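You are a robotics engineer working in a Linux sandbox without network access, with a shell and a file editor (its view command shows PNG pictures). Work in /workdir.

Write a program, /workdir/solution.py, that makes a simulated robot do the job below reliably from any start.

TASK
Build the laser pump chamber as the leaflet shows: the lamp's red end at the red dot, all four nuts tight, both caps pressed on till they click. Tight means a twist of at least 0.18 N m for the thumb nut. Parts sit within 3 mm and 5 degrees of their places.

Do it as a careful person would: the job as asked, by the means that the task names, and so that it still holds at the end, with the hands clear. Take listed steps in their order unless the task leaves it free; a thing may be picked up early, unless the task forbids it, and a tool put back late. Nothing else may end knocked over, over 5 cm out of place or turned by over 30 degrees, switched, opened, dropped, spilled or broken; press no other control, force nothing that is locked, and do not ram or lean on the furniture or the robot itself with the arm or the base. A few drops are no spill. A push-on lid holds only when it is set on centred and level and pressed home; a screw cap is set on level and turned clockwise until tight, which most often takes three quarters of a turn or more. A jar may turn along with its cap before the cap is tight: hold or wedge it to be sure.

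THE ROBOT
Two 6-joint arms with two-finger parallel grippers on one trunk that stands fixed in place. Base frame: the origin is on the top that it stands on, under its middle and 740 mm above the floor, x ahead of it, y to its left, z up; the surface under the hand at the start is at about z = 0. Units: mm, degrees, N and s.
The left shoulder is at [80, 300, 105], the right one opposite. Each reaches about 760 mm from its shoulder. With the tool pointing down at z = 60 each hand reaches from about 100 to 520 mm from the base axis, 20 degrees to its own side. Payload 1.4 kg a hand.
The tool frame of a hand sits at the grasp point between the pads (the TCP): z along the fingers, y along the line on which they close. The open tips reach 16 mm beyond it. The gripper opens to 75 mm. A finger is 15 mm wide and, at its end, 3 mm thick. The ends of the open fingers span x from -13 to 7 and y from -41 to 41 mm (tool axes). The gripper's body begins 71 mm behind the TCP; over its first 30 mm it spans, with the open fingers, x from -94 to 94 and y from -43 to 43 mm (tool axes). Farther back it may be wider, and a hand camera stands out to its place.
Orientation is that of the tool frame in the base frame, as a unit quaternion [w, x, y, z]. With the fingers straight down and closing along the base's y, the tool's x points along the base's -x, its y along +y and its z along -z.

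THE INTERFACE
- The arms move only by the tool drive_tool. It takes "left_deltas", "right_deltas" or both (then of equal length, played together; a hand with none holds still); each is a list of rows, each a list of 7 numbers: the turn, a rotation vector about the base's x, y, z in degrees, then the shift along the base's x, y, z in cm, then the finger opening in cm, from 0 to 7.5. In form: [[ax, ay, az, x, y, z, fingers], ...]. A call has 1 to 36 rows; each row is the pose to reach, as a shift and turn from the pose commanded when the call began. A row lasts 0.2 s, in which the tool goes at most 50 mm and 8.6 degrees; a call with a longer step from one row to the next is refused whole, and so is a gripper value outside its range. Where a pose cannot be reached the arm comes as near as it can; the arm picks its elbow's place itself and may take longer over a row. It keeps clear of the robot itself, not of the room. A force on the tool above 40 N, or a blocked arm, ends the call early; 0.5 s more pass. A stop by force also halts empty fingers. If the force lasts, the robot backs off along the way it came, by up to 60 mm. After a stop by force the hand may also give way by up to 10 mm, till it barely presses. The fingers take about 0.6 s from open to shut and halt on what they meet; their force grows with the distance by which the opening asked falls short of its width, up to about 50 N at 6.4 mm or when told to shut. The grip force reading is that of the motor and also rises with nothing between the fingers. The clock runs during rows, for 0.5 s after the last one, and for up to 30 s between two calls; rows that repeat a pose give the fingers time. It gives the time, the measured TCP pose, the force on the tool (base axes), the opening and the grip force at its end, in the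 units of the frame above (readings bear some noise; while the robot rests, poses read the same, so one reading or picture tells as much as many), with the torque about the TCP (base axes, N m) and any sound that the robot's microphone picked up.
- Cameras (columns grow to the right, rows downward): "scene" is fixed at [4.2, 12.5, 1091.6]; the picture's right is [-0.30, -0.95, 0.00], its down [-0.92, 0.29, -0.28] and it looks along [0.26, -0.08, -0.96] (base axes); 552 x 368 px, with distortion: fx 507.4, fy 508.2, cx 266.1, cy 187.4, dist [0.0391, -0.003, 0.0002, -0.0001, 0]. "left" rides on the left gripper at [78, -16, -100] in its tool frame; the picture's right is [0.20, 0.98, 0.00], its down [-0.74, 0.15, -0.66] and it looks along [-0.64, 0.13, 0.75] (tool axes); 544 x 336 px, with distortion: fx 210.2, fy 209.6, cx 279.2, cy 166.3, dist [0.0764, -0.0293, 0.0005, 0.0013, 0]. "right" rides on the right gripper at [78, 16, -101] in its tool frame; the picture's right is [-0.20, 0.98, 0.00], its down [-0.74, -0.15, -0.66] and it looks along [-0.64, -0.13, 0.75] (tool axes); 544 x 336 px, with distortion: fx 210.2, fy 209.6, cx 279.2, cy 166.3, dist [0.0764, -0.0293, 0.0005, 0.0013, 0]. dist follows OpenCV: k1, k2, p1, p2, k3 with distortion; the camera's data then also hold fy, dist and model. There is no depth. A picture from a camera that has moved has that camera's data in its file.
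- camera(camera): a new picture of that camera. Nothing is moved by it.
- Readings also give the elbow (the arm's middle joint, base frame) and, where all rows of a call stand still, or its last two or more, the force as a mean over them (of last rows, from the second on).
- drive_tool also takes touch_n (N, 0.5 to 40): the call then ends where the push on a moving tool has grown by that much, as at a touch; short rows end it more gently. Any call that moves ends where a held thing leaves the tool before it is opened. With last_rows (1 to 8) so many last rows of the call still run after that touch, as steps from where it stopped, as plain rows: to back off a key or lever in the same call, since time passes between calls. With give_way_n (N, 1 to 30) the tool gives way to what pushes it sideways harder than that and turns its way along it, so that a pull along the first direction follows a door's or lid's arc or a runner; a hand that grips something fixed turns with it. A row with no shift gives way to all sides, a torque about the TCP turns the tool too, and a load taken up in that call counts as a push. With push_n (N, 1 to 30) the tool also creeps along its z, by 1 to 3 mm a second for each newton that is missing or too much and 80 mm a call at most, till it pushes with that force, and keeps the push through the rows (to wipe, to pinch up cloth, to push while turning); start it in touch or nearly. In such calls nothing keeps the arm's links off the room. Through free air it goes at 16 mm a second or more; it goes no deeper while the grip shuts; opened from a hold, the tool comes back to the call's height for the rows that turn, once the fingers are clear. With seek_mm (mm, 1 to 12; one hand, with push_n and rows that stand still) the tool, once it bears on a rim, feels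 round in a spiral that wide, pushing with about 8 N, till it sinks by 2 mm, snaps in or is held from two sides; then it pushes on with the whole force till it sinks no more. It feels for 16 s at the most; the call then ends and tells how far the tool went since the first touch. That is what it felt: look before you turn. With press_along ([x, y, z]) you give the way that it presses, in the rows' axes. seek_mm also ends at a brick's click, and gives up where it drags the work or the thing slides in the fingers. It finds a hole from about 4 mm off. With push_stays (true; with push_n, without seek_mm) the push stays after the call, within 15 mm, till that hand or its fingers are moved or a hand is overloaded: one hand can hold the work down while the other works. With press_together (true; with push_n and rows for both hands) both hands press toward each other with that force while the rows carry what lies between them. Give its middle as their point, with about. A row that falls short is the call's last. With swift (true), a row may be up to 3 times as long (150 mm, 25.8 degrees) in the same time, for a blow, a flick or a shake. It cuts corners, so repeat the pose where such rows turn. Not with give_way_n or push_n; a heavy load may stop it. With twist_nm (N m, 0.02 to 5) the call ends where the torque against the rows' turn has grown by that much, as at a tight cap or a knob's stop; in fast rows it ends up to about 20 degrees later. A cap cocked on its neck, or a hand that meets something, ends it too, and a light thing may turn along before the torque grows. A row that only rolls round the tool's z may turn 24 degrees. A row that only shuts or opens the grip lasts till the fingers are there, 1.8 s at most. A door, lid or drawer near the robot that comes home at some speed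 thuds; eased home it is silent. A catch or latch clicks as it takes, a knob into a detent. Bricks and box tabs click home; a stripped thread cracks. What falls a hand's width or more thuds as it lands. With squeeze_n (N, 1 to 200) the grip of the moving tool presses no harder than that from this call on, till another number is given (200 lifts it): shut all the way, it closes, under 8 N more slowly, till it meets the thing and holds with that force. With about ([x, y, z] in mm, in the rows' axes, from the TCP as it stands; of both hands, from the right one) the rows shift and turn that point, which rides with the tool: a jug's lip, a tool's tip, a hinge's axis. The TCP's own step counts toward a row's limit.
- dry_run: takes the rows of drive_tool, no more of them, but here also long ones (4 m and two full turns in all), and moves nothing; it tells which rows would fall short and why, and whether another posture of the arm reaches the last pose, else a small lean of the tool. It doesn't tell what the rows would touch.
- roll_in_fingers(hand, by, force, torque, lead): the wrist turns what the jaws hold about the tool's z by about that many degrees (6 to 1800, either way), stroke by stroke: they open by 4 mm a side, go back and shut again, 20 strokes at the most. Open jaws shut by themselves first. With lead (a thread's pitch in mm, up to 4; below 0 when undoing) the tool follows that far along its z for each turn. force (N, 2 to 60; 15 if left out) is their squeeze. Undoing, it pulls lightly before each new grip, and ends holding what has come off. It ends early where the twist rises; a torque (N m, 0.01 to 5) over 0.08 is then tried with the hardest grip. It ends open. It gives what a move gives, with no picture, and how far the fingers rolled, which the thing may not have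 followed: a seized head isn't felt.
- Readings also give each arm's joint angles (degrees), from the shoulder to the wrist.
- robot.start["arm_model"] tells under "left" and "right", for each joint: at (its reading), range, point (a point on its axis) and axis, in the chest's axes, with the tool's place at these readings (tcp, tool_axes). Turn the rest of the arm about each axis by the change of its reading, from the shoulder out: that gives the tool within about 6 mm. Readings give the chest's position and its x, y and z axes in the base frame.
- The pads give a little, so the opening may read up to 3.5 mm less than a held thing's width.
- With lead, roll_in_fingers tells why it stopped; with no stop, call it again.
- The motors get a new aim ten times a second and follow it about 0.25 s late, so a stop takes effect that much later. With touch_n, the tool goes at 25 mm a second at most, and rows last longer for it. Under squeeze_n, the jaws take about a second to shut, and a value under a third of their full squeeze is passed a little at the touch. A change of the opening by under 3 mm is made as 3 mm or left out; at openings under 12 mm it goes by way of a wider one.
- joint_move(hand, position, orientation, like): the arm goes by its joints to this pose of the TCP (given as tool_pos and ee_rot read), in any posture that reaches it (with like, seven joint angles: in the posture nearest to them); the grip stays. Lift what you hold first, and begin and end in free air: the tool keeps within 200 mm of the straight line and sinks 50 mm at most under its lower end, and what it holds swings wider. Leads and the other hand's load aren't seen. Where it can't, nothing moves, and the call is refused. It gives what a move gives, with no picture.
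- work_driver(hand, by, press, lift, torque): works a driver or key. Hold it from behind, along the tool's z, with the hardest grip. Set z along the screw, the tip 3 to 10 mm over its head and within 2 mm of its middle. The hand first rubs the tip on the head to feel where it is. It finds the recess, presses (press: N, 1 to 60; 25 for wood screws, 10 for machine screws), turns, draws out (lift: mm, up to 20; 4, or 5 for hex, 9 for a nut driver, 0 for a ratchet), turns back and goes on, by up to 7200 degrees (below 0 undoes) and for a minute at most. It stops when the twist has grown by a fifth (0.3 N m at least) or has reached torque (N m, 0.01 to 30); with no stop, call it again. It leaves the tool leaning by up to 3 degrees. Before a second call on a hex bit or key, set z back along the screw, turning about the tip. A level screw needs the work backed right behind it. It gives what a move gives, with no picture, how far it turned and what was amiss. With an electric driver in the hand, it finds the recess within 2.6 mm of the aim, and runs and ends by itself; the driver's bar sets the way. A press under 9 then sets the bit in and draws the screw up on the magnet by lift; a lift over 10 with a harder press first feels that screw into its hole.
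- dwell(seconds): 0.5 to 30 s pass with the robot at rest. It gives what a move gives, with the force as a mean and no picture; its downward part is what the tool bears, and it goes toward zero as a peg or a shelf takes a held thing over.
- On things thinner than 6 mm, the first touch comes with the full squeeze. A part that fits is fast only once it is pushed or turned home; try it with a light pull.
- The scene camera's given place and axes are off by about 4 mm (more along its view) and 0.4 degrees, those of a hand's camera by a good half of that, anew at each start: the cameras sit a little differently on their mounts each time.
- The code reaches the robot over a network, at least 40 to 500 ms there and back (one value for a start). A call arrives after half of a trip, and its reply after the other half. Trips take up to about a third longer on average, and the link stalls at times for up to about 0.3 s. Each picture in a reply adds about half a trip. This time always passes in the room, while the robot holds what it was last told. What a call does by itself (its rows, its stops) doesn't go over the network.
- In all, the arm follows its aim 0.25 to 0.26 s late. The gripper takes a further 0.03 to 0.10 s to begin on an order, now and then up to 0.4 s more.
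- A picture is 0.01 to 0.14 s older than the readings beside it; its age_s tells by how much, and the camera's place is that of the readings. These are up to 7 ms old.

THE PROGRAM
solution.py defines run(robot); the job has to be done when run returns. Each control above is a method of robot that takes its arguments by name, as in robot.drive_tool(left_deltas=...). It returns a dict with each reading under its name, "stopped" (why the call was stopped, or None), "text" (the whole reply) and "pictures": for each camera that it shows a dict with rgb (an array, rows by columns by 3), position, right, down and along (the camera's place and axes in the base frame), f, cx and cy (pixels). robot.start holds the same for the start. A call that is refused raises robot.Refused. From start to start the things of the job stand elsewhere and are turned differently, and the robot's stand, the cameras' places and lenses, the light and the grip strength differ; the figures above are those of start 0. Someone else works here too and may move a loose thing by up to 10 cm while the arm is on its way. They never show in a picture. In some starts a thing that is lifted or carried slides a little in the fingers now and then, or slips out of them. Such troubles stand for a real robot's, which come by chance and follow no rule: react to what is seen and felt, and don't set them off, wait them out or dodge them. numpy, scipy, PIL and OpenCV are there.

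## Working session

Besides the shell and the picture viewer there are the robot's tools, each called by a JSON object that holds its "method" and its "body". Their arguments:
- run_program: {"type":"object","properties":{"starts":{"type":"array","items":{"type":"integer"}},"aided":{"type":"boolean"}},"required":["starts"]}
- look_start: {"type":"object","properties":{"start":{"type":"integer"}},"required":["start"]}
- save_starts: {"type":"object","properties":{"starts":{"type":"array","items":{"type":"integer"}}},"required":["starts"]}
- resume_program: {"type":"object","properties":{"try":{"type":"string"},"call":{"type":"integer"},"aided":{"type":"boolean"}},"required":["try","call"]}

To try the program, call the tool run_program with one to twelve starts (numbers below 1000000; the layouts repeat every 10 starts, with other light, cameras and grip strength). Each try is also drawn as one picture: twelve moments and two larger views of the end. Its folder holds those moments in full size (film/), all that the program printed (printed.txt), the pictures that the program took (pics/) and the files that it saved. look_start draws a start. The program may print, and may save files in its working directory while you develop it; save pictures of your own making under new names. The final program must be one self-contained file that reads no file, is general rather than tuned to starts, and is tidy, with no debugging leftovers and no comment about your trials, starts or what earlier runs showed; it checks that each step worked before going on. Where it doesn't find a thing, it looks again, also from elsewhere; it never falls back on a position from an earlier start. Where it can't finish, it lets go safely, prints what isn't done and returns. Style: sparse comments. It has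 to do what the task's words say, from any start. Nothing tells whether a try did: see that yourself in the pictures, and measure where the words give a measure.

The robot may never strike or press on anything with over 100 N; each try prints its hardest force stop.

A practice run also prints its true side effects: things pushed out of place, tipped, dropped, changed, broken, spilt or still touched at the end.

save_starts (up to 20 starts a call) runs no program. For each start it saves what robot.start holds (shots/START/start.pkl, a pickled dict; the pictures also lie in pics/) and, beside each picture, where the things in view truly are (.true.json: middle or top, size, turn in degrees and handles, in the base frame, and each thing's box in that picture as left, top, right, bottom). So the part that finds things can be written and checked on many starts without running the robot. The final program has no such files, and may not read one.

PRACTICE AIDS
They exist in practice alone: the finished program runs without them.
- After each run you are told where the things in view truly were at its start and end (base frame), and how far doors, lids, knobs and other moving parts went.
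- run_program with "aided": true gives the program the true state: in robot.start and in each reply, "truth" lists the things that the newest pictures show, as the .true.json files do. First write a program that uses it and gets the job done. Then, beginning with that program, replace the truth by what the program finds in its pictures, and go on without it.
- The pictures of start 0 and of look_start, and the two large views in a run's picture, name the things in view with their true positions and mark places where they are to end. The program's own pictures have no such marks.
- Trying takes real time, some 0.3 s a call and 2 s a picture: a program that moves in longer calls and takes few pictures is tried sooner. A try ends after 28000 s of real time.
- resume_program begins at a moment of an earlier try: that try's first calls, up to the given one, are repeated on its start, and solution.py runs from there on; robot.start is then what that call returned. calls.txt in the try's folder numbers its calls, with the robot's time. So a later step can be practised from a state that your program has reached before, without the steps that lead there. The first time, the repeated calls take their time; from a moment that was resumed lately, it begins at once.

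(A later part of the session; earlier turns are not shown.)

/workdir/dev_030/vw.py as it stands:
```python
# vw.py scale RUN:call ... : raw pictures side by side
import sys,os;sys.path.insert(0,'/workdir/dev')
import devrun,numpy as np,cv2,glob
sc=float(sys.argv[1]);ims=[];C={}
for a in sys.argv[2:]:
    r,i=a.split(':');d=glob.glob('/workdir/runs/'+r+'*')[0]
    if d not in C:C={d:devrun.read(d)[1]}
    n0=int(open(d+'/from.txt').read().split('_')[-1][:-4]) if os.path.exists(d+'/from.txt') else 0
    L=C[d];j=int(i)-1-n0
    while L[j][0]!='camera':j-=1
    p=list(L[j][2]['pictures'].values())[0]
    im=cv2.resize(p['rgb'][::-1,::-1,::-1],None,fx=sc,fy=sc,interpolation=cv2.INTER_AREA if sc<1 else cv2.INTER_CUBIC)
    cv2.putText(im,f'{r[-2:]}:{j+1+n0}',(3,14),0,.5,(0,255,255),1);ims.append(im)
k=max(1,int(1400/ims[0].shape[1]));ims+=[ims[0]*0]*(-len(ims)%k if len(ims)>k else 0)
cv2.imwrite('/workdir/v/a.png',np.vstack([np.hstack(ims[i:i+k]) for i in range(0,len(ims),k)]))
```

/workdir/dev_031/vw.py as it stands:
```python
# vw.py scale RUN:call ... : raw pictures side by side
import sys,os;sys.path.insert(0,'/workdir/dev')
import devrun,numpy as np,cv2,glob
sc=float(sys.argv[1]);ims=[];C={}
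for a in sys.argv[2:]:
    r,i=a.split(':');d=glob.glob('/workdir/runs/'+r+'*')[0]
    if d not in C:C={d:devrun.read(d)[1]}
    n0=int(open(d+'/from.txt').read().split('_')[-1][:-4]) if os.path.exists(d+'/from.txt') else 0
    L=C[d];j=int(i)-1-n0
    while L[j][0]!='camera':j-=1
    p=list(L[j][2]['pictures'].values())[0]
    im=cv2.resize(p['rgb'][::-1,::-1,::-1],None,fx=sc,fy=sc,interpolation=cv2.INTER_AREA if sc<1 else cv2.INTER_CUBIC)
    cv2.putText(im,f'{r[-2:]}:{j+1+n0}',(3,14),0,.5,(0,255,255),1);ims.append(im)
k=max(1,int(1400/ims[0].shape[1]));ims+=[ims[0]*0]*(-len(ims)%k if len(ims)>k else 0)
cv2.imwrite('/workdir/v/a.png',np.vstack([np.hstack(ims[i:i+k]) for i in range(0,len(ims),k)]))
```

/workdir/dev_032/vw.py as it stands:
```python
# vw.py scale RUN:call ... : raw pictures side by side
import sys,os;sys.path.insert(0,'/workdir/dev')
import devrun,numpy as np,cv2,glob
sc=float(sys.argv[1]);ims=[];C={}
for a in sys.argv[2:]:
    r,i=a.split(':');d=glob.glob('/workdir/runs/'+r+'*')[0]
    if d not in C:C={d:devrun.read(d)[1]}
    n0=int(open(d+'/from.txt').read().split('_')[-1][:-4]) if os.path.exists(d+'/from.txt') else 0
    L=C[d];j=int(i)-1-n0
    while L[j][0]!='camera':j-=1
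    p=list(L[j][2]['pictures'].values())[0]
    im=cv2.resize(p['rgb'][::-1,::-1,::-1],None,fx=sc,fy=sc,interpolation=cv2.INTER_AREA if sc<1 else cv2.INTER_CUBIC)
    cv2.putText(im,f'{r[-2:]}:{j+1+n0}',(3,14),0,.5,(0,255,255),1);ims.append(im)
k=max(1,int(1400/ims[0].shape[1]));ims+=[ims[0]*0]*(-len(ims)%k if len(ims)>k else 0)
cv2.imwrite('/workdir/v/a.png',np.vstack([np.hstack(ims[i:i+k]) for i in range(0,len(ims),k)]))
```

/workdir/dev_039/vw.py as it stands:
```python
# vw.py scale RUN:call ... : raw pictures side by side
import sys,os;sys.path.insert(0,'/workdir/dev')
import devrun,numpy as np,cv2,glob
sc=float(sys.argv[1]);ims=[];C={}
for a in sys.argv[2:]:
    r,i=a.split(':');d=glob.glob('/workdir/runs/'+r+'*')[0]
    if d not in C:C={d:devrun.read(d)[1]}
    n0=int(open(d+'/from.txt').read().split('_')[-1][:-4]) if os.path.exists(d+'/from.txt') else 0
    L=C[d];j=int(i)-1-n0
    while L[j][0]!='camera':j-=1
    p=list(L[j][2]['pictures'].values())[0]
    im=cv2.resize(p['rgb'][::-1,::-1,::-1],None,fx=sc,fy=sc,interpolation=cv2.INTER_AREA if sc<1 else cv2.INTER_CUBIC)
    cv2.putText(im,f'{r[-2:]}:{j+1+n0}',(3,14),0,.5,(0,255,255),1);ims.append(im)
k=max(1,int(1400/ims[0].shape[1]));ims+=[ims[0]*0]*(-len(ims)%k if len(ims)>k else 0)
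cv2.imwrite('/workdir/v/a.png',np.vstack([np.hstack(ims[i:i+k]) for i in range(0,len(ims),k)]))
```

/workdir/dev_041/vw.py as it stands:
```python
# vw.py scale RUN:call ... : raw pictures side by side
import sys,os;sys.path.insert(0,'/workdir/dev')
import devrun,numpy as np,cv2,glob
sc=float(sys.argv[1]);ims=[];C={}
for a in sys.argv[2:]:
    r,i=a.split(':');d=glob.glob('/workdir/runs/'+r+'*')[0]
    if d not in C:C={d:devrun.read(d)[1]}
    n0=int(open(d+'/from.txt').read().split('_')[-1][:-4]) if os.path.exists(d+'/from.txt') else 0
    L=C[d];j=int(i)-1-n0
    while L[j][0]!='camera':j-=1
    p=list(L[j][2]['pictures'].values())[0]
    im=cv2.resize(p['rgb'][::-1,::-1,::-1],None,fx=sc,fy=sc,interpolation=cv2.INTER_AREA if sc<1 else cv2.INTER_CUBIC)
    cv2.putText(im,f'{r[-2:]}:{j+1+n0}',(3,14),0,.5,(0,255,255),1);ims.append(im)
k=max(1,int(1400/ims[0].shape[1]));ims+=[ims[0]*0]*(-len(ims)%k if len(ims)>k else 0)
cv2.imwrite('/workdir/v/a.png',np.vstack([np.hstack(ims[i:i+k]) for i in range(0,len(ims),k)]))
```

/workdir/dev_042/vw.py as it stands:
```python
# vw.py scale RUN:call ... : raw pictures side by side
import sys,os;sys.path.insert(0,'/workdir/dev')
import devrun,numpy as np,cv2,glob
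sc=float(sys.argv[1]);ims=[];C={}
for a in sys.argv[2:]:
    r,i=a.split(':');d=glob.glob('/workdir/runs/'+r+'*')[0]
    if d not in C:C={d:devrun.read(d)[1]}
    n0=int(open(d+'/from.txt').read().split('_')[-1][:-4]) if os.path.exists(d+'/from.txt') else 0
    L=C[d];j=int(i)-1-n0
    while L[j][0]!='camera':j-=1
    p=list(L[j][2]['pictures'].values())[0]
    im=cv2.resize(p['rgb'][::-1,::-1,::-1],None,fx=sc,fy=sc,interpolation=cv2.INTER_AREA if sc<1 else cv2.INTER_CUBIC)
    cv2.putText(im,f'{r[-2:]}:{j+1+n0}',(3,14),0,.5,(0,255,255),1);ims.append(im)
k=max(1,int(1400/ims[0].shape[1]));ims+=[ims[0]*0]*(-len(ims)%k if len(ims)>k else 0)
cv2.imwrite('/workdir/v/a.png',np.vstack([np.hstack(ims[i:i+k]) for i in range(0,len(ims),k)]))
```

{"method": "run_program", "body": {"starts": [135,136,137,138,139,140,141,142,143,144,145,146], "aided": true}}

```text
start 135: the program ran to its end; ended at 1162 s after 520 calls; force stops 0; side effects: none; picture: runs/042_start135/film.png
truly, at the start (base frame, mm): tube saddle middle [187.0, -206.0, 12.0], turned -98.0 degrees; tube clamp middle [242.0, -333.0, 9.0], turned -83.0 degrees; tube saddle middle [314.0, -238.0, 12.0], turned -65.0 degrees; tube clamp middle [318.0, -404.0, 9.0], turned -88.0 degrees; flat reflector middle [436.0, 147.0, 7.0], turned 0.0 degrees; arched reflector middle [517.0, 225.0, 15.0], turned -10.0 degrees; laser rod middle [313.0, 214.0, 20.0], turned -117.0 degrees; arc lamp middle [270.0, 235.0, 20.0], turned -117.0 degrees; chamber cover middle [451.0, -302.0, 13.0], turned -93.0 degrees; thumb nut middle [491.0, -91.0, 8.0], turned -106.0 degrees; thumb nut middle [462.0, -17.0, 8.0], turned -118.0 degrees; thumb nut middle [432.0, -95.0, 8.0], turned -75.0 degrees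; thumb nut middle [440.0, -201.0, 8.0], turned -117.0 degrees; blue port cap middle [454.0, 69.0, 11.0], turned -120.0 degrees; orange port cap middle [503.0, 57.0, 11.0], turned -94.0 degrees; tube rest middle [292.0, 224.0, 10.0], turned -117.0 degrees
truly, at the end (base frame, mm): tube saddle middle [333.0, 5.0, 32.0], turned -90.0 degrees; tube clamp middle [333.0, 4.0, 53.0], turned -90.0 degrees; tube saddle middle [333.0, -104.0, 32.0], turned -90.0 degrees; tube clamp middle [332.0, -105.0, 53.0], turned -90.0 degrees; flat reflector middle [333.0, -50.0, 27.0], turned -90.0 degrees; laser rod middle [346.0, -51.0, 44.0], turned 90.0 degrees; arc lamp middle [320.0, -51.0, 44.0], turned -90.0 degrees; chamber cover middle [333.0, -51.0, 75.0], turned -90.0 degrees; thumb nut middle [491.0, -91.0, 8.0], turned -106.0 degrees; thumb nut middle [462.0, -17.0, 8.0], turned -118.0 degrees; thumb nut middle [432.0, -95.0, 8.0], turned -75.0 degrees; thumb nut middle [369.0, -104.0, 77.0], turned -80.0 degrees; blue port cap middle [363.0, 57.0, 32.0], turned -151.0 degrees; orange port cap middle [363.0, -157.0, 32.0], turned -122.0 degrees; tube rest middle [290.0, 225.0, 10.0], turned -117.0 degrees; push knob middle [333.0, 500.0, 9.0], turned -90.0 degrees
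Trouble with the right clamp: test drop.
Trouble with the right clamp: the clamp is not where it was.
Trouble with the left clamp: test drop.
Trouble with the blue cap: test drop.
The pump chamber is built.

start 136: the program ran to its end; ended at 1319 s after 618 calls; force stops 0; side effects: none; picture: runs/042_start136/film.png
truly, at the start (base frame, mm): tube saddle middle [320.0, -170.0, 12.0], turned -93.0 degrees; tube clamp middle [295.0, -278.0, 9.0], turned -85.0 degrees; tube saddle middle [210.0, -212.0, 12.0], turned -124.0 degrees; tube clamp middle [367.0, -342.0, 9.0], turned -71.0 degrees; flat reflector middle [446.0, 197.0, 7.0], turned -6.0 degrees; arched reflector middle [473.0, 306.0, 15.0], turned 25.0 degrees; laser rod middle [349.0, 215.0, 20.0], turned -93.0 degrees; arc lamp middle [301.0, 217.0, 20.0], turned -93.0 degrees; chamber cover middle [437.0, -233.0, 13.0], turned -89.0 degrees; thumb nut middle [450.0, 51.0, 8.0], turned -85.0 degrees; thumb nut middle [467.0, -2.0, 8.0], turned -56.0 degrees; thumb nut middle [477.0, -83.0, 8.0], turned -68.0 degrees; thumb nut middle [434.0, -134.0, 8.0], turned -99.0 degrees; blue port cap middle [449.0, 110.0, 11.0], turned -83.0 degrees; orange port cap middle [491.0, 75.0, 11.0], turned -79.0 degrees; tube rest middle [325.0, 216.0, 10.0], turned -93.0 degrees
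truly, at the end (base frame, mm): tube saddle middle [333.0, -54.0, 32.0], turned -89.0 degrees; tube clamp middle [333.0, -54.0, 53.0], turned -90.0 degrees; tube saddle middle [333.0, 54.0, 32.0], turned -89.0 degrees; laser rod middle [346.0, -1.0, 44.0], turned -90.0 degrees; arc lamp middle [320.0, -1.0, 44.0], turned -90.0 degrees; chamber cover middle [333.0, 0.0, 75.0], turned -90.0 degrees; thumb nut middle [450.0, 51.0, 8.0], turned -85.0 degrees; thumb nut middle [467.0, -2.0, 8.0], turned -56.0 degrees; thumb nut middle [463.0, -77.0, 8.0], turned -60.0 degrees; thumb nut middle [369.0, -54.0, 77.0], turned -64.0 degrees; blue port cap middle [363.0, 107.0, 32.0], turned -53.0 degrees; orange port cap middle [363.0, -107.0, 32.0], turned -48.0 degrees; tube rest middle [324.0, 216.0, 10.0], turned -93.0 degrees; pump chamber leaflet middle [623.0, -22.0, 133.0], turned -89.0 degrees
Trouble with the right saddle: test drop.
Trouble with the laser rod: test drop.
Trouble with the lamp: test drop.
Trouble with the right clamp: test drop.
Trouble with the left clamp: test drop.
Trouble with the cover: test drop.
Trouble with the far right thumb nut: test drop.
The pump chamber is built.

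start 137: the program ran to its end; ended at 1772 s after 781 calls; force stops 0; side effects: none; picture: runs/042_start137/film.png
truly, at the start (base frame, mm): tube saddle middle [312.0, -180.0, 12.0], turned -81.0 degrees; tube clamp middle [291.0, -273.0, 9.0], turned -88.0 degrees; tube saddle middle [268.0, -238.0, 12.0], turned -90.0 degrees; tube clamp middle [385.0, -353.0, 9.0], turned -110.0 degrees; flat reflector middle [420.0, 181.0, 7.0], turned -24.0 degrees; arched reflector middle [447.0, 324.0, 15.0], turned 13.0 degrees; laser rod middle [326.0, 286.0, 20.0], turned -90.0 degrees; arc lamp middle [278.0, 286.0, 20.0], turned -90.0 degrees; chamber cover middle [449.0, -236.0, 13.0], turned -88.0 degrees; thumb nut middle [484.0, 56.0, 8.0], turned -69.0 degrees; thumb nut middle [423.0, 6.0, 8.0], turned -92.0 degrees; thumb nut middle [471.0, -9.0, 8.0], turned -124.0 degrees; thumb nut middle [469.0, -77.0, 8.0], turned -97.0 degrees; blue port cap middle [421.0, 71.0, 11.0], turned -97.0 degrees; orange port cap middle [486.0, 103.0, 11.0], turned -81.0 degrees; tube rest middle [303.0, 286.0, 10.0], turned -90.0 degrees
truly, at the end (base frame, mm): tube saddle middle [332.0, -55.0, 32.0], turned -90.0 degrees; tube clamp middle [333.0, -55.0, 53.0], turned -90.0 degrees; tube saddle middle [333.0, 55.0, 32.0], turned -90.0 degrees; tube clamp middle [333.0, 54.0, 53.0], turned -91.0 degrees; flat reflector middle [333.0, 0.0, 27.0], turned -90.0 degrees; arched reflector middle [333.0, -1.0, 46.0], turned 91.0 degrees; laser rod middle [346.0, 1.0, 44.0], turned -90.0 degrees; arc lamp middle [320.0, 0.0, 44.0], turned -90.0 degrees; chamber cover middle [333.0, -1.0, 75.0], turned -90.0 degrees; thumb nut middle [487.0,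 58.0, 8.0], turned -70.0 degrees; thumb nut middle [464.0, -37.0, 8.0], turned -175.0 degrees; thumb nut middle [369.0, -54.0, 77.0], turned -103.0 degrees; blue port cap middle [363.0, 107.0, 32.0], turned 6.0 degrees; orange port cap middle [363.0, -107.0, 32.0], turned -53.0 degrees; tube rest middle [302.0, 286.0, 10.0], turned -91.0 degrees; pump chamber leaflet middle [619.0, -17.0, 133.0], turned -91.0 degrees
Trouble with the right saddle: test drop.
Trouble with the flat reflector: the flat reflector is not home yet.
Trouble with the flat reflector: the fingers did not close on the flat reflector.
Trouble with the flat reflector: the fingers did not close on the flat reflector.
Trouble with the laser rod: test drop.
Trouble with the lamp: test drop.
Trouble with the arched reflector: test drop.
Trouble with the right clamp: test drop.
Trouble with the left clamp: test drop.
Trouble with the left clamp: the clamp has slid in the fingers.
Trouble with the blue cap: test drop.
Trouble with the orange cap: the left arm was held up on its way.
The pump chamber is built.

start 138: the program ran to its end; ended at 488 s after 162 calls; force stops 0; side effects: none; picture: runs/042_start138/film.png
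truly, at the start (base frame, mm): tube saddle middle [206.0, -105.0, 12.0], turned -109.0 degrees; tube clamp middle [349.0, -267.0, 9.0], turned -113.0 degrees; tube saddle middle [235.0, -182.0, 12.0], turned -101.0 degrees; tube clamp middle [335.0, -345.0, 9.0], turned -122.0 degrees; flat reflector middle [449.0, 198.0, 7.0], turned 28.0 degrees; arched reflector middle [461.0, 327.0, 15.0], turned 5.0 degrees; laser rod middle [339.0, 270.0, 20.0], turned -104.0 degrees; arc lamp middle [292.0, 281.0, 20.0], turned -104.0 degrees; chamber cover middle [471.0, -267.0, 13.0], turned -90.0 degrees; thumb nut middle [496.0, 6.0, 8.0], turned -105.0 degrees; thumb nut middle [437.0, -11.0, 8.0], turned -92.0 degrees; thumb nut middle [468.0, -58.0, 8.0], turned -82.0 degrees; thumb nut middle [353.0, -170.0, 8.0], turned -58.0 degrees; blue port cap middle [434.0, 41.0, 11.0], turned -105.0 degrees; orange port cap middle [442.0, 112.0, 11.0], turned -99.0 degrees; tube rest middle [316.0, 275.0, 10.0], turned -104.0 degrees
truly, at the end (base frame, mm): tube saddle middle [329.0, -30.0, 32.0], turned -78.0 degrees; tube clamp middle [349.0, -267.0, 9.0], turned -113.0 degrees; tube saddle middle [333.0, -54.0, 32.0], turned -90.0 degrees; tube clamp middle [335.0, -345.0, 9.0], turned -122.0 degrees; arched reflector middle [461.0, 327.0, 15.0], turned 5.0 degrees; laser rod middle [339.0, 270.0, 20.0], turned -104.0 degrees; arc lamp middle [292.0, 281.0, 20.0], turned -104.0 degrees; chamber cover middle [471.0, -267.0, 13.0], turned -90.0 degrees; thumb nut middle [496.0, 6.0, 8.0], turned -105.0 degrees; thumb nut middle [437.0, -11.0, 8.0], turned -92.0 degrees; thumb nut middle [468.0, -58.0, 8.0], turned -82.0 degrees; thumb nut middle [353.0, -170.0,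 8.0], turned -58.0 degrees; blue port cap middle [434.0, 41.0, 11.0], turned -105.0 degrees; orange port cap middle [442.0, 112.0, 11.0], turned -99.0 degrees; tube rest middle [316.0, 275.0, 10.0], turned -104.0 degrees; push knob middle [333.0, 550.0, 9.0], turned -90.0 degrees
Trouble with the left saddle: test drop.
Trouble with the left saddle: the saddle cannot be gripped where it seems to lie.
Trouble with the left saddle: the saddle cannot be gripped where it seems to lie.
Trouble with the left saddle: the saddle cannot be gripped where it seems to lie.
Trouble with the left saddle: the saddle cannot be gripped where it seems to lie.
Trouble with the left saddle: the saddle cannot be gripped where it seems to lie.
Trouble with the left saddle: the saddle cannot be gripped where it seems to lie.
Trouble with the left saddle: the saddle cannot be gripped where it seems to lie.
Trouble with the left saddle: the saddle cannot be gripped where it seems to lie.
Trouble with the left saddle: the saddle cannot be gripped where it seems to lie.
Trouble with the left saddle: the saddle cannot be gripped where it seems to lie.
Trouble with the left saddle: the saddle cannot be gripped where it seems to lie.
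Not done: left saddle, flat reflector, laser rod, lamp, arched reflector, right clamp, left clamp, cover, far right thumb nut, blue cap, orange cap.

start 139: the program ran to its end; ended at 1324 s after 613 calls; force stops 0; side effects: none; picture: runs/042_start139/film.png
truly, at the start (base frame, mm): tube saddle middle [357.0, -171.0, 12.0], turned -89.0 degrees; tube clamp middle [229.0, -139.0, 9.0], turned -101.0 degrees; tube saddle middle [215.0, -216.0, 12.0], turned -102.0 degrees; tube clamp middle [281.0, -339.0, 9.0], turned -97.0 degrees; flat reflector middle [459.0, 193.0, 7.0], turned -31.0 degrees; arched reflector middle [468.0, 321.0, 15.0], turned -38.0 degrees; laser rod middle [347.0, 280.0, 20.0], turned -86.0 degrees; arc lamp middle [299.0, 277.0, 20.0], turned -86.0 degrees; chamber cover middle [455.0, -291.0, 13.0], turned -85.0 degrees; thumb nut middle [493.0, -30.0, 8.0], turned -87.0 degrees; thumb nut middle [449.0, 48.0, 8.0], turned -121.0 degrees; thumb nut middle [486.0, -76.0, 8.0], turned -105.0 degrees; thumb nut middle [434.0, -87.0, 8.0], turned -70.0 degrees; blue port cap middle [353.0, 164.0, 11.0], turned -92.0 degrees; orange port cap middle [496.0, 120.0, 11.0], turned -96.0 degrees; tube rest middle [324.0, 279.0, 10.0], turned -86.0 degrees
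truly, at the end (base frame, mm): tube saddle middle [333.0, -54.0, 32.0], turned -90.0 degrees; tube saddle middle [333.0, 54.0, 32.0], turned -90.0 degrees; tube clamp middle [333.0, -54.0, 53.0], turned -90.0 degrees; laser rod middle [346.0, 0.0, 44.0], turned -90.0 degrees; arc lamp middle [320.0, 0.0, 44.0], turned -90.0 degrees; chamber cover middle [332.0, 0.0, 75.0], turned -90.0 degrees; thumb nut middle [493.0, -30.0, 8.0], turned -87.0 degrees; thumb nut middle [449.0, 48.0, 8.0], turned -121.0 degrees; thumb nut middle [486.0, -76.0, 8.0], turned -105.0 degrees; thumb nut middle [369.0, -54.0, 77.0], turned 51.0 degrees; blue port cap middle [363.0, 107.0, 32.0], turned -28.0 degrees; orange port cap middle [363.0, -107.0, 32.0], turned -66.0 degrees; tube rest middle [322.0, 279.0, 10.0], turned -86.0 degrees; pump chamber leaflet middle [632.0, 0.0, 133.0], turned -90.0 degrees
Trouble with the right saddle: test drop.
Trouble with the left clamp: test drop.
Trouble with the far right thumb nut: test drop.
Trouble with the blue cap: test drop.
The pump chamber is built.

start 140: the program ran to its end; ended at 1415 s after 583 calls; force stops 0; side effects: none; picture: runs/042_start140/film.png
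truly, at the start (base frame, mm): tube saddle middle [202.0, -166.0, 12.0], turned -84.0 degrees; tube clamp middle [298.0, -282.0, 9.0], turned -78.0 degrees; tube saddle middle [279.0, -215.0, 12.0], turned -84.0 degrees; tube clamp middle [265.0, -351.0, 9.0], turned -87.0 degrees; flat reflector middle [442.0, 209.0, 7.0], turned -14.0 degrees; arched reflector middle [441.0, 345.0, 15.0], turned -6.0 degrees; laser rod middle [331.0, 272.0, 20.0], turned -111.0 degrees; arc lamp middle [286.0, 289.0, 20.0], turned -111.0 degrees; chamber cover middle [449.0, -284.0, 13.0], turned -91.0 degrees; thumb nut middle [451.0, 44.0, 8.0], turned -65.0 degrees; thumb nut middle [485.0, -23.0, 8.0], turned -90.0 degrees; thumb nut middle [365.0, -160.0, 8.0], turned -78.0 degrees; thumb nut middle [422.0, -155.0, 8.0], turned -119.0 degrees; blue port cap middle [448.0, 90.0, 11.0], turned -98.0 degrees; orange port cap middle [443.0, 134.0, 11.0], turned -112.0 degrees; tube rest middle [309.0, 281.0, 10.0], turned -111.0 degrees
truly, at the end (base frame, mm): tube saddle middle [332.0, 55.0, 32.0], turned -90.0 degrees; tube clamp middle [332.0, -55.0, 53.0], turned -90.0 degrees; tube saddle middle [332.0, -54.0, 32.0], turned -90.0 degrees; tube clamp middle [332.0, 54.0, 53.0], turned -90.0 degrees; laser rod middle [345.0, 0.0, 44.0], turned 90.0 degrees; arc lamp middle [319.0, 0.0, 44.0], turned -90.0 degrees; chamber cover middle [333.0, 0.0, 75.0], turned -90.0 degrees; thumb nut middle [451.0, 44.0, 8.0], turned -65.0 degrees; thumb nut middle [486.0, -25.0, 8.0], turned -93.0 degrees; thumb nut middle [369.0, -54.0, 77.0], turned -6.0 degrees; thumb nut middle [403.0, -111.0, 8.0], turned -98.0 degrees; blue port cap middle [363.0, 107.0, 32.0], turned -84.0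 degrees; orange port cap middle [363.0, -107.0, 32.0], turned -87.0 degrees; tube rest middle [309.0, 281.0, 10.0], turned -111.0 degrees; push knob middle [383.0, 550.0, 9.0], turned -90.0 degrees; pump chamber leaflet middle [625.0, 9.0, 133.0], turned -89.0 degrees
Trouble with the flat reflector: test drop.
Trouble with the right clamp: test drop.
Trouble with the left clamp: test drop.
Trouble with the far right thumb nut: test drop.
Trouble with the far right thumb nut: the thumb nut slipped out of the fingers.
The pump chamber is built.

start 141: the program ran to its end; ended at 1399 s after 671 calls; force stops 0; side effects: none; picture: runs/042_start141/film.png
truly, at the start (base frame, mm): tube saddle middle [288.0, -216.0, 12.0], turned -84.0 degrees; tube clamp middle [289.0, -325.0, 9.0], turned -94.0 degrees; tube saddle middle [254.0, -273.0, 12.0], turned -111.0 degrees; tube clamp middle [258.0, -400.0, 9.0], turned -68.0 degrees; flat reflector middle [437.0, 137.0, 7.0], turned 3.0 degrees; arched reflector middle [530.0, 231.0, 15.0], turned -9.0 degrees; laser rod middle [304.0, 209.0, 20.0], turned -108.0 degrees; arc lamp middle [259.0, 224.0, 20.0], turned -108.0 degrees; chamber cover middle [449.0, -347.0, 13.0], turned -106.0 degrees; thumb nut middle [460.0, -18.0, 8.0], turned -95.0 degrees; thumb nut middle [440.0, -71.0, 8.0], turned -102.0 degrees; thumb nut middle [478.0, -129.0, 8.0], turned -79.0 degrees; thumb nut middle [437.0, -205.0, 8.0], turned -104.0 degrees; blue port cap middle [456.0, 51.0, 11.0], turned -84.0 degrees; orange port cap middle [492.0, 27.0, 11.0], turned -101.0 degrees; tube rest middle [282.0, 216.0, 10.0], turned -108.0 degrees
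truly, at the end (base frame, mm): tube saddle middle [333.0, -104.0, 32.0], turned -90.0 degrees; tube clamp middle [333.0, -104.0, 53.0], turned -90.0 degrees; tube saddle middle [333.0, 4.0, 32.0], turned -90.0 degrees; tube clamp middle [333.0, 4.0, 53.0], turned -90.0 degrees; flat reflector middle [333.0, -50.0, 27.0], turned -90.0 degrees; laser rod middle [346.0, -51.0, 44.0], turned -90.0 degrees; arc lamp middle [320.0, -49.0, 44.0], turned -90.0 degrees; chamber cover middle [334.0, -51.0, 75.0], turned -90.0 degrees; thumb nut middle [461.0, -21.0, 8.0], turned -91.0 degrees; thumb nut middle [440.0, -71.0, 8.0], turned -102.0 degrees; thumb nut middle [478.0, -129.0, 8.0], turned -79.0 degrees; thumb nut middle [369.0, -104.0, 77.0], turned -9.0 degrees; blue port cap middle [363.0, 57.0, 32.0], turned -87.0 degrees; orange port cap middle [363.0, -157.0, 32.0], turned 178.0 degrees; tube rest middle [281.0, 217.0, 10.0], turned -108.0 degrees; push knob middle [383.0, 500.0, 9.0], turned -90.0 degrees
Trouble with the right saddle: test drop.
Trouble with the laser rod: test drop.
Trouble with the arched reflector: test drop.
Trouble with the right clamp: test drop.
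Trouble with the far right thumb nut: test drop.
Trouble with the blue cap: test drop.
Trouble with the orange cap: test drop.
The pump chamber is built.

start 142: the program ran to its end; ended at 1908 s after 1119 calls; force stops 0; side effects: none; picture: runs/042_start142/film.png
truly, at the start (base frame, mm): tube saddle middle [297.0, -221.0, 12.0], turned -92.0 degrees; tube clamp middle [425.0, -228.0, 9.0], turned -107.0 degrees; tube saddle middle [264.0, -285.0, 12.0], turned -90.0 degrees; tube clamp middle [344.0, -345.0, 9.0], turned -82.0 degrees; flat reflector middle [454.0, 124.0, 7.0], turned -1.0 degrees; arched reflector middle [348.0, 282.0, 15.0], turned 7.0 degrees; laser rod middle [227.0, 99.0, 20.0], turned -97.0 degrees; arc lamp middle [179.0, 105.0, 20.0], turned -97.0 degrees; chamber cover middle [464.0, -337.0, 13.0], turned -87.0 degrees; thumb nut middle [452.0, 15.0, 8.0], turned -70.0 degrees; thumb nut middle [462.0, -47.0, 8.0], turned -96.0 degrees; thumb nut middle [452.0, -108.0, 8.0], turned -124.0 degrees; thumb nut middle [495.0, -159.0, 8.0], turned -70.0 degrees; blue port cap middle [351.0, 141.0, 11.0], turned -69.0 degrees; orange port cap middle [499.0, 59.0, 11.0], turned -110.0 degrees; push knob middle [383.0, 500.0, 9.0], turned -90.0 degrees
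truly, at the end (base frame, mm): tube saddle middle [332.0, -104.0, 32.0], turned -90.0 degrees; tube clamp middle [332.0, 4.0, 53.0], turned -90.0 degrees; tube saddle middle [332.0, 4.0, 32.0], turned -90.0 degrees; tube clamp middle [332.0, -104.0, 53.0], turned -91.0 degrees; laser rod middle [346.0, -51.0, 44.0], turned -90.0 degrees; arc lamp middle [320.0, -50.0, 44.0], turned -90.0 degrees; chamber cover middle [332.0, -50.0, 75.0], turned -90.0 degrees; thumb nut middle [452.0, 15.0, 8.0], turned -70.0 degrees; thumb nut middle [462.0, -47.0, 8.0], turned -96.0 degrees; thumb nut middle [452.0, -107.0, 8.0], turned -124.0 degrees; thumb nut middle [369.0, -104.0, 77.0], turned -87.0 degrees; blue port cap middle [363.0, 57.0, 32.0], turned -128.0 degrees; orange port cap middle [363.0, -157.0, 32.0], turned -157.0 degrees; push knob middle [333.0, 500.0, 9.0], turned -90.0 degrees; push knob middle [283.0, 500.0, 9.0], turned -90.0 degrees; push knob middle [383.0, 500.0, 9.0], turned -90.0 degrees
Trouble with the right saddle: test drop.
Trouble with the left saddle: the saddle does not come to lie as it should.
Trouble with the left saddle: the right arm was held up on its way.
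Trouble with the left saddle: test drop.
Trouble with the flat reflector: test drop.
Trouble with the right clamp: test drop.
Trouble with the left clamp: test drop.
Trouble with the cover: test drop.
Trouble with the far right thumb nut: test drop.
Trouble with the far right thumb nut: the thumb nut did not come between the fingers.
Trouble with the blue cap: test drop.
The pump chamber is built.

start 143: the program ran to its end; ended at 2165 s after 1028 calls; force stops 0; side effects: none; picture: runs/042_start143/film.png
truly, at the start (base frame, mm): tube saddle middle [203.0, -182.0, 12.0], turned -92.0 degrees; tube clamp middle [254.0, -247.0, 9.0], turned -91.0 degrees; tube saddle middle [335.0, -167.0, 12.0], turned -99.0 degrees; tube clamp middle [260.0, -315.0, 9.0], turned -84.0 degrees; flat reflector middle [440.0, 180.0, 7.0], turned 0.0 degrees; arched reflector middle [467.0, 283.0, 15.0], turned 29.0 degrees; laser rod middle [329.0, 296.0, 20.0], turned -74.0 degrees; arc lamp middle [283.0, 283.0, 20.0], turned -74.0 degrees; chamber cover middle [444.0, -307.0, 13.0], turned -104.0 degrees; thumb nut middle [452.0, 48.0, 8.0], turned -88.0 degrees; thumb nut middle [492.0, 3.0, 8.0], turned -103.0 degrees; thumb nut middle [428.0, -85.0, 8.0], turned -79.0 degrees; thumb nut middle [441.0, -150.0, 8.0], turned -81.0 degrees; blue port cap middle [421.0, 112.0, 11.0], turned -103.0 degrees; orange port cap middle [484.0, 122.0, 11.0], turned -94.0 degrees; tube rest middle [307.0, 290.0, 10.0], turned -74.0 degrees
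truly, at the end (base frame, mm): tube saddle middle [333.0, -54.0, 32.0], turned -90.0 degrees; tube clamp middle [333.0, -54.0, 53.0], turned -90.0 degrees; tube saddle middle [334.0, 55.0, 32.0], turned -90.0 degrees; tube clamp middle [333.0, 55.0, 53.0], turned 90.0 degrees; flat reflector middle [333.0, 0.0, 27.0], turned -90.0 degrees; laser rod middle [346.0, -1.0, 44.0], turned -90.0 degrees; arc lamp middle [320.0, -1.0, 44.0], turned -90.0 degrees; chamber cover middle [332.0, 0.0, 75.0], turned -90.0 degrees; thumb nut middle [468.0, 37.0, 8.0], turned -145.0 degrees; thumb nut middle [492.0, 3.0, 8.0], turned -103.0 degrees; thumb nut middle [428.0, -85.0, 8.0], turned -79.0 degrees; thumb nut middle [369.0, -54.0, 77.0], turned -51.0 degrees; blue port cap middle [363.0, 107.0, 32.0], turned -117.0 degrees; tube rest middle [306.0, 289.0, 10.0], turned -74.0 degrees; push knob middle [333.0, 550.0, 9.0], turned -90.0 degrees; pump chamber leaflet middle [625.0, -22.0, 133.0], turned -90.0 degrees
Trouble with the right saddle: test drop.
Trouble with the flat reflector: test drop.
Trouble with the arched reflector: test drop.
Trouble with the right clamp: the clamp is not where it was.
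Trouble with the right clamp: test drop.
Trouble with the left clamp: test drop.
Trouble with the far right thumb nut: test drop.
Trouble with the orange cap: the orange cap is not where it was.
Trouble with the orange cap: the orange cap is not where it was.
Trouble with the orange cap: test drop.
Trouble with the orange cap: the orange cap is not where it was.
Trouble with the orange cap: the orange cap is not where it was.
Trouble with the orange cap: the orange cap is not where it was.
Trouble with the orange cap: the orange cap is not where it was.
Trouble with the orange cap: the orange cap is not where it was.
Trouble with the orange cap: the orange cap is not where it was.
Trouble with the orange cap: the orange cap is not where it was.
Trouble with the orange cap: the orange cap is not where it was.
Trouble with the orange cap: the orange cap is not where it was.
Not done: orange cap.

start 144: the program ran to its end; ended at 1233 s after 503 calls; force stops 0; side effects: none; picture: runs/042_start144/film.png
truly, at the start (base frame, mm): tube saddle middle [351.0, -218.0, 12.0], turned -78.0 degrees; tube clamp middle [353.0, -285.0, 9.0], turned -119.0 degrees; tube saddle middle [221.0, -204.0, 12.0], turned -102.0 degrees; tube clamp middle [339.0, -387.0, 9.0], turned -125.0 degrees; flat reflector middle [450.0, 139.0, 7.0], turned 15.0 degrees; arched reflector middle [450.0, 241.0, 15.0], turned 1.0 degrees; laser rod middle [315.0, 233.0, 20.0], turned -115.0 degrees; arc lamp middle [272.0, 253.0, 20.0], turned -115.0 degrees; chamber cover middle [463.0, -335.0, 13.0], turned -90.0 degrees; thumb nut middle [447.0, 7.0, 8.0], turned -75.0 degrees; thumb nut middle [490.0, -48.0, 8.0], turned -117.0 degrees; thumb nut middle [493.0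, -95.0, 8.0], turned -80.0 degrees; thumb nut middle [465.0, -206.0, 8.0], turned -115.0 degrees; blue port cap middle [490.0, 15.0, 11.0], turned -76.0 degrees; orange port cap middle [436.0, 65.0, 11.0], turned -104.0 degrees; tube rest middle [294.0, 242.0, 10.0], turned -115.0 degrees
truly, at the end (base frame, mm): tube saddle middle [334.0, -105.0, 32.0], turned -90.0 degrees; tube clamp middle [333.0, -105.0, 53.0], turned -90.0 degrees; tube saddle middle [334.0, 5.0, 32.0], turned -90.0 degrees; tube clamp middle [333.0, 4.0, 53.0], turned -90.0 degrees; laser rod middle [346.0, -49.0, 44.0], turned 90.0 degrees; arc lamp middle [320.0, -49.0, 44.0], turned -90.0 degrees; chamber cover middle [333.0, -50.0, 75.0], turned -90.0 degrees; thumb nut middle [447.0, 7.0, 8.0], turned -75.0 degrees; thumb nut middle [490.0, -48.0, 8.0], turned -117.0 degrees; thumb nut middle [369.0, -104.0, 77.0], turned -57.0 degrees; thumb nut middle [408.0, -205.0, 13.0], turned -53.0 degrees; blue port cap middle [363.0, 57.0, 32.0], turned -121.0 degrees; orange port cap middle [363.0, -157.0, 32.0], turned -136.0 degrees; tube rest middle [291.0, 244.0, 10.0], turned -115.0 degrees; heat sink middle [378.0, 565.0, 11.0], turned 0.0 degrees; heat sink middle [378.0, 630.0, 11.0], turned 0.0 degrees
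Trouble with the flat reflector: test drop.
Trouble with the cover: the cover slipped out of the fingers.
Trouble with the far right thumb nut: test drop.
The pump chamber is built.

start 145: the program ran to its end; ended at 1564 s after 746 calls; force stops 0; side effects: none; picture: runs/042_start145/film.png
truly, at the start (base frame, mm): tube saddle middle [187.0, -206.0, 12.0], turned -98.0 degrees; tube clamp middle [242.0, -333.0, 9.0], turned -83.0 degrees; tube saddle middle [314.0, -238.0, 12.0], turned -65.0 degrees; tube clamp middle [318.0, -404.0, 9.0], turned -88.0 degrees; flat reflector middle [436.0, 147.0, 7.0], turned 0.0 degrees; arched reflector middle [517.0, 225.0, 15.0], turned -10.0 degrees; laser rod middle [313.0, 214.0, 20.0], turned -117.0 degrees; arc lamp middle [270.0, 235.0, 20.0], turned -117.0 degrees; chamber cover middle [451.0, -302.0, 13.0], turned -93.0 degrees; thumb nut middle [491.0, -91.0, 8.0], turned -106.0 degrees; thumb nut middle [462.0, -17.0, 8.0], turned -118.0 degrees; thumb nut middle [432.0, -95.0, 8.0], turned -75.0 degrees; thumb nut middle [440.0, -201.0, 8.0], turned -117.0 degrees; blue port cap middle [454.0, 69.0, 11.0], turned -120.0 degrees; orange port cap middle [503.0, 57.0, 11.0], turned -94.0 degrees; tube rest middle [292.0, 224.0, 10.0], turned -117.0 degrees
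truly, at the end (base frame, mm): tube saddle middle [333.0, 5.0, 32.0], turned -90.0 degrees; tube clamp middle [329.0, -30.0, 71.0], turned 100.0 degrees; tube saddle middle [333.0, -104.0, 32.0], turned 90.0 degrees; tube clamp middle [333.0, -105.0, 53.0], turned -90.0 degrees; flat reflector middle [333.0, -50.0, 27.0], turned -90.0 degrees; arched reflector middle [334.0, -51.0, 46.0], turned -90.0 degrees; laser rod middle [346.0, -51.0, 44.0], turned 90.0 degrees; arc lamp middle [320.0, -50.0, 44.0], turned -90.0 degrees; chamber cover middle [451.0, -302.0, 13.0], turned -93.0 degrees; thumb nut middle [491.0, -91.0, 8.0], turned -106.0 degrees; thumb nut middle [462.0, -16.0, 8.0], turned -121.0 degrees; thumb nut middle [432.0, -95.0, 8.0], turned -75.0 degrees; thumb nut middle [440.0, -201.0, 8.0], turned -117.0 degrees; blue port cap middle [591.0, 195.0, 9.0], turned 127.0 degrees; orange port cap middle [518.0, 110.0, 11.0], turned 40.0 degrees; tube rest middle [291.0, 225.0, 10.0], turned -117.0 degrees
Trouble with the right saddle: test drop.
Trouble with the right saddle: the saddle is not where it was.
Trouble with the left saddle: the saddle cannot be gripped where it seems to lie.
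Trouble with the left saddle: test drop.
Trouble with the flat reflector: test drop.
Trouble with the flat reflector: the flat reflector has slid in the fingers.
Trouble with the flat reflector: the flat reflector has slid in the fingers.
Trouble with the flat reflector: the flat reflector has slid in the fingers.
Trouble with the flat reflector: the flat reflector is not home yet.
Trouble with the laser rod: test drop.
Trouble with the lamp: test drop.
Trouble with the arched reflector: test drop.
Trouble with the right clamp: test drop.
Trouble with the left clamp: test drop.
Trouble with the left clamp: the arched reflector is out of reach.
Trouble with the left clamp: the arched reflector is out of reach.
Trouble with the left clamp: the arched reflector is out of reach.
Trouble with the left clamp: the arched reflector is out of reach.
Trouble with the left clamp: the arched reflector is out of reach.
Trouble with the left clamp: the arched reflector is out of reach.
Trouble with the left clamp: the arched reflector is out of reach.
Trouble with the left clamp: the arched reflector is out of reach.
Trouble with the left clamp: the arched reflector is out of reach.
Trouble with the left clamp: the arched reflector is out of reach.
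Trouble with the left clamp: the arched reflector is out of reach.
Not done: left clamp, cover, far right thumb nut, blue cap, orange cap.

start 146: the program ran to its end; ended at 1542 s after 704 calls; force stops 0; side effects: none; picture: runs/042_start146/film.png
truly, at the start (base frame, mm): tube saddle middle [320.0, -170.0, 12.0], turned -93.0 degrees; tube clamp middle [295.0, -278.0, 9.0], turned -85.0 degrees; tube saddle middle [210.0, -212.0, 12.0], turned -124.0 degrees; tube clamp middle [367.0, -342.0, 9.0], turned -71.0 degrees; flat reflector middle [446.0, 197.0, 7.0], turned -6.0 degrees; arched reflector middle [473.0, 306.0, 15.0], turned 25.0 degrees; laser rod middle [349.0, 215.0, 20.0], turned -93.0 degrees; arc lamp middle [301.0, 217.0, 20.0], turned -93.0 degrees; chamber cover middle [437.0, -233.0, 13.0], turned -89.0 degrees; thumb nut middle [450.0, 51.0, 8.0], turned -85.0 degrees; thumb nut middle [467.0, -2.0, 8.0], turned -56.0 degrees; thumb nut middle [477.0, -83.0, 8.0], turned -68.0 degrees; thumb nut middle [434.0, -134.0, 8.0], turned -99.0 degrees; blue port cap middle [449.0, 110.0, 11.0], turned -83.0 degrees; orange port cap middle [491.0, 75.0, 11.0], turned -79.0 degrees; tube rest middle [325.0, 216.0, 10.0], turned -93.0 degrees
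truly, at the end (base frame, mm): tube saddle middle [333.0, 55.0, 32.0], turned -90.0 degrees; tube clamp middle [332.0, -55.0, 53.0], turned -90.0 degrees; tube saddle middle [333.0, -55.0, 32.0], turned -90.0 degrees; tube clamp middle [333.0, 54.0, 53.0], turned -90.0 degrees; laser rod middle [346.0, 1.0, 44.0], turned -90.0 degrees; arc lamp middle [320.0, -1.0, 44.0], turned -90.0 degrees; chamber cover middle [333.0, 0.0, 75.0], turned -90.0 degrees; thumb nut middle [450.0, 51.0, 8.0], turned -85.0 degrees; thumb nut middle [467.0, -2.0, 8.0], turned -56.0 degrees; thumb nut middle [477.0, -83.0, 8.0], turned -68.0 degrees; thumb nut middle [369.0, -54.0, 77.0], turned -68.0 degrees; blue port cap middle [363.0, 107.0, 32.0], turned -42.0 degrees; orange port cap middle [363.0, -107.0, 32.0], turned -48.0 degrees; tube rest middle [323.0, 216.0, 10.0], turned -93.0 degrees; pump chamber leaflet middle [623.0, -23.0, 133.0], turned -89.0 degrees
Trouble with the right saddle: test drop.
Trouble with the left saddle: test drop.
Trouble with the laser rod: test drop.
Trouble with the right clamp: test drop.
Trouble with the left clamp: test drop.
Trouble with the far right thumb nut: test drop.
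Trouble with the blue cap: test drop.
The pump chamber is built.
```

```bash
cd /workdir && cat n.sh && grep -vE "refit|  down|  rub|base " runs/042_start138/notes.txt | sed -n '18,44p' | cut -c1-260; python3 dev/vw.py 1.25 042_start138:$(awk '$4=="camera"{print $1}' runs/042_start138/calls.txt | tail -2 | head -1) 042_start138:$(awk '$4=="camera"{print $1}' runs/042_start138/calls.txt | tail -1)
```

```text
#!/bin/bash
# n.sh RUN A B [width]
awk -F'[# ]' -v a=$2 -v b=$3 '$2>=a&&$2<=b' $(ls -d /workdir/runs/$1* | head -1)/notes.txt | grep -v "   loose" | cut -c1-${4:-140}
#78 PRINT Trouble with the left saddle: test drop.
#84 fallen 32 [np.float32(19.0), np.float32(78.0)] ['(12.07 0.76 [332.2 -41.1 32.3] 90.72)', '(12.06 0.76 [332.2 -41.1 32.3] 90.72)', '(10.26 0.72 [334.1 -17.1 32.0] 89.14)']
#84   colour ['(8.23 0.72 [334.1 -17.1 32.1] 88.94)', '(8.18 0.72 [334.1 -17.1 32.1] 88.80)', '(3.08 0.53 [333.3 -26.0 41.0] 179.17)']
#84   loose ['(9.89 0.77 [332.2 -41.1 32.5] 91.12)', '(9.89 0.77 [332.2 -41.1 32.5] 91.12)', '(9.89 0.77 [332.2 -41.1 32.5] 91.12)']
#91 fallen 76 [np.float32(19.0), np.float32(44.0), np.float32(38.0)] ['(15.58 0.74 [332.3 -41.3 32.1] 90.43)', '(15.58 0.74 [332.3 -41.3 32.1] 90.43)', '(15.57 0.74 [332.3 -41.3 32.1] 90.43)']
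#91   colour ['(12.48 0.74 [332.3 -41.4 32.2] 90.67)', '(12.46 0.74 [332.3 -41.3 32.1] 90.39)', '(12.46 0.74 [332.3 -41.3 32.1] 90.39)']
#91   loose ['(12.49 0.74 [332.3 -41.4 32.2] 90.63)', '(12.49 0.74 [332.3 -41.4 32.2] 90.65)', '(12.49 0.74 [332.3 -41.4 32.2] 90.66)']
#91   lies [332.3 -41.3 32.1] 90.43 Terr[4.2 0.6 0.0]y-78t90
#91 PRINT Trouble with the left saddle: the saddle cannot be gripped where it seems to lie.
#99 fallen 76 [np.float32(19.0), np.float32(44.0), np.float32(38.0)] ['(12.73 0.84 [332.3 -41.4 31.6] 90.56)', '(12.73 0.84 [332.3 -41.4 31.6] 90.55)', '(12.73 0.84 [332.3 -41.4 31.6] 90.55)']
#99   colour ['(10.15 0.84 [332.3 -41.4 31.7] 90.80)', '(10.14 0.84 [332.3 -41.4 31.7] 90.87)', '(10.12 0.84 [332.3 -41.4 31.8] 90.93)']
#99   loose ['(10.15 0.84 [332.3 -41.4 31.7] 90.78)', '(10.15 0.84 [332.3 -41.4 31.7] 90.78)', '(10.15 0.84 [332.3 -41.4 31.7] 90.78)']
#99   lies [332.3 -41.4 31.6] 90.56 Terr[4.2 0.6 -0.5]y-78t90
#99 PRINT Trouble with the left saddle: the saddle cannot be gripped where it seems to lie.
#106 fallen 76 [np.float32(19.0), np.float32(44.0), np.float32(38.0)] ['(12.84 0.83 [332.4 -41.5 32.1] 90.54)', '(12.84 0.83 [332.4 -41.5 32.1] 90.54)', '(12.84 0.83 [332.4 -41.5 32.1] 90.54)']
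#106   colour ['(10.32 0.83 [332.4 -41.5 32.2] 90.92)', '(10.32 0.83 [332.4 -41.5 32.2] 90.90)', '(10.32 0.83 [332.4 -41.5 32.2] 90.94)']
#106   loose ['(10.30 0.83 [332.4 -41.5 32.2] 90.81)', '(10.30 0.83 [332.4 -41.5 32.2] 90.80)', '(10.30 0.83 [332.4 -41.5 32.2] 90.83)']
#106   lies [332.4 -41.5 32.1] 90.54 Terr[4.4 0.5 0.0]y-78t90
#106 PRINT Trouble with the left saddle: the saddle cannot be gripped where it seems to lie.
#112 fallen 73 [np.float32(19.0), np.float32(44.0), np.float32(38.0)] ['(11.58 0.79 [332.6 -41.3 32.6] 90.60)', '(11.57 0.79 [332.6 -41.3 32.6] 90.61)', '(11.57 0.79 [332.6 -41.3 32.6] 90.60)']
#112   colour ['(9.36 0.80 [332.6 -41.4 32.7] 90.93)', '(9.35 0.80 [332.6 -41.4 32.7] 91.04)', '(9.34 0.80 [332.6 -41.4 32.7] 91.07)']
#112   loose ['(9.36 0.80 [332.6 -41.4 32.7] 90.93)', '(9.36 0.80 [332.6 -41.4 32.7] 90.93)', '(9.36 0.80 [332.6 -41.4 32.7] 90.93)']
#112   lies [332.6 -41.3 32.6] 90.60 Terr[4.5 0.6 0.5]y-78t90
#112 PRINT Trouble with the left saddle: the saddle cannot be gripped where it seems to lie.
#118 fallen 76 [np.float32(19.0), np.float32(44.0), np.float32(38.0)] ['(12.42 0.82 [332.3 -41.5 31.9] 90.69)', '(12.42 0.82 [332.3 -41.5 31.9] 90.69)', '(12.42 0.82 [332.3 -41.5 31.9] 90.69)']
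#118   colour ['(10.01 0.82 [332.3 -41.5 32.0] 91.12)', '(10.01 0.82 [332.3 -41.5 32.0] 91.14)', '(10.01 0.82 [332.3 -41.5 32.0] 91.14)']
#118   loose ['(9.99 0.82 [332.3 -41.5 32.0] 91.08)', '(9.99 0.82 [332.3 -41.5 32.0] 91.07)', '(9.99 0.82 [332.3 -41.5 32.0] 91.08)']
```

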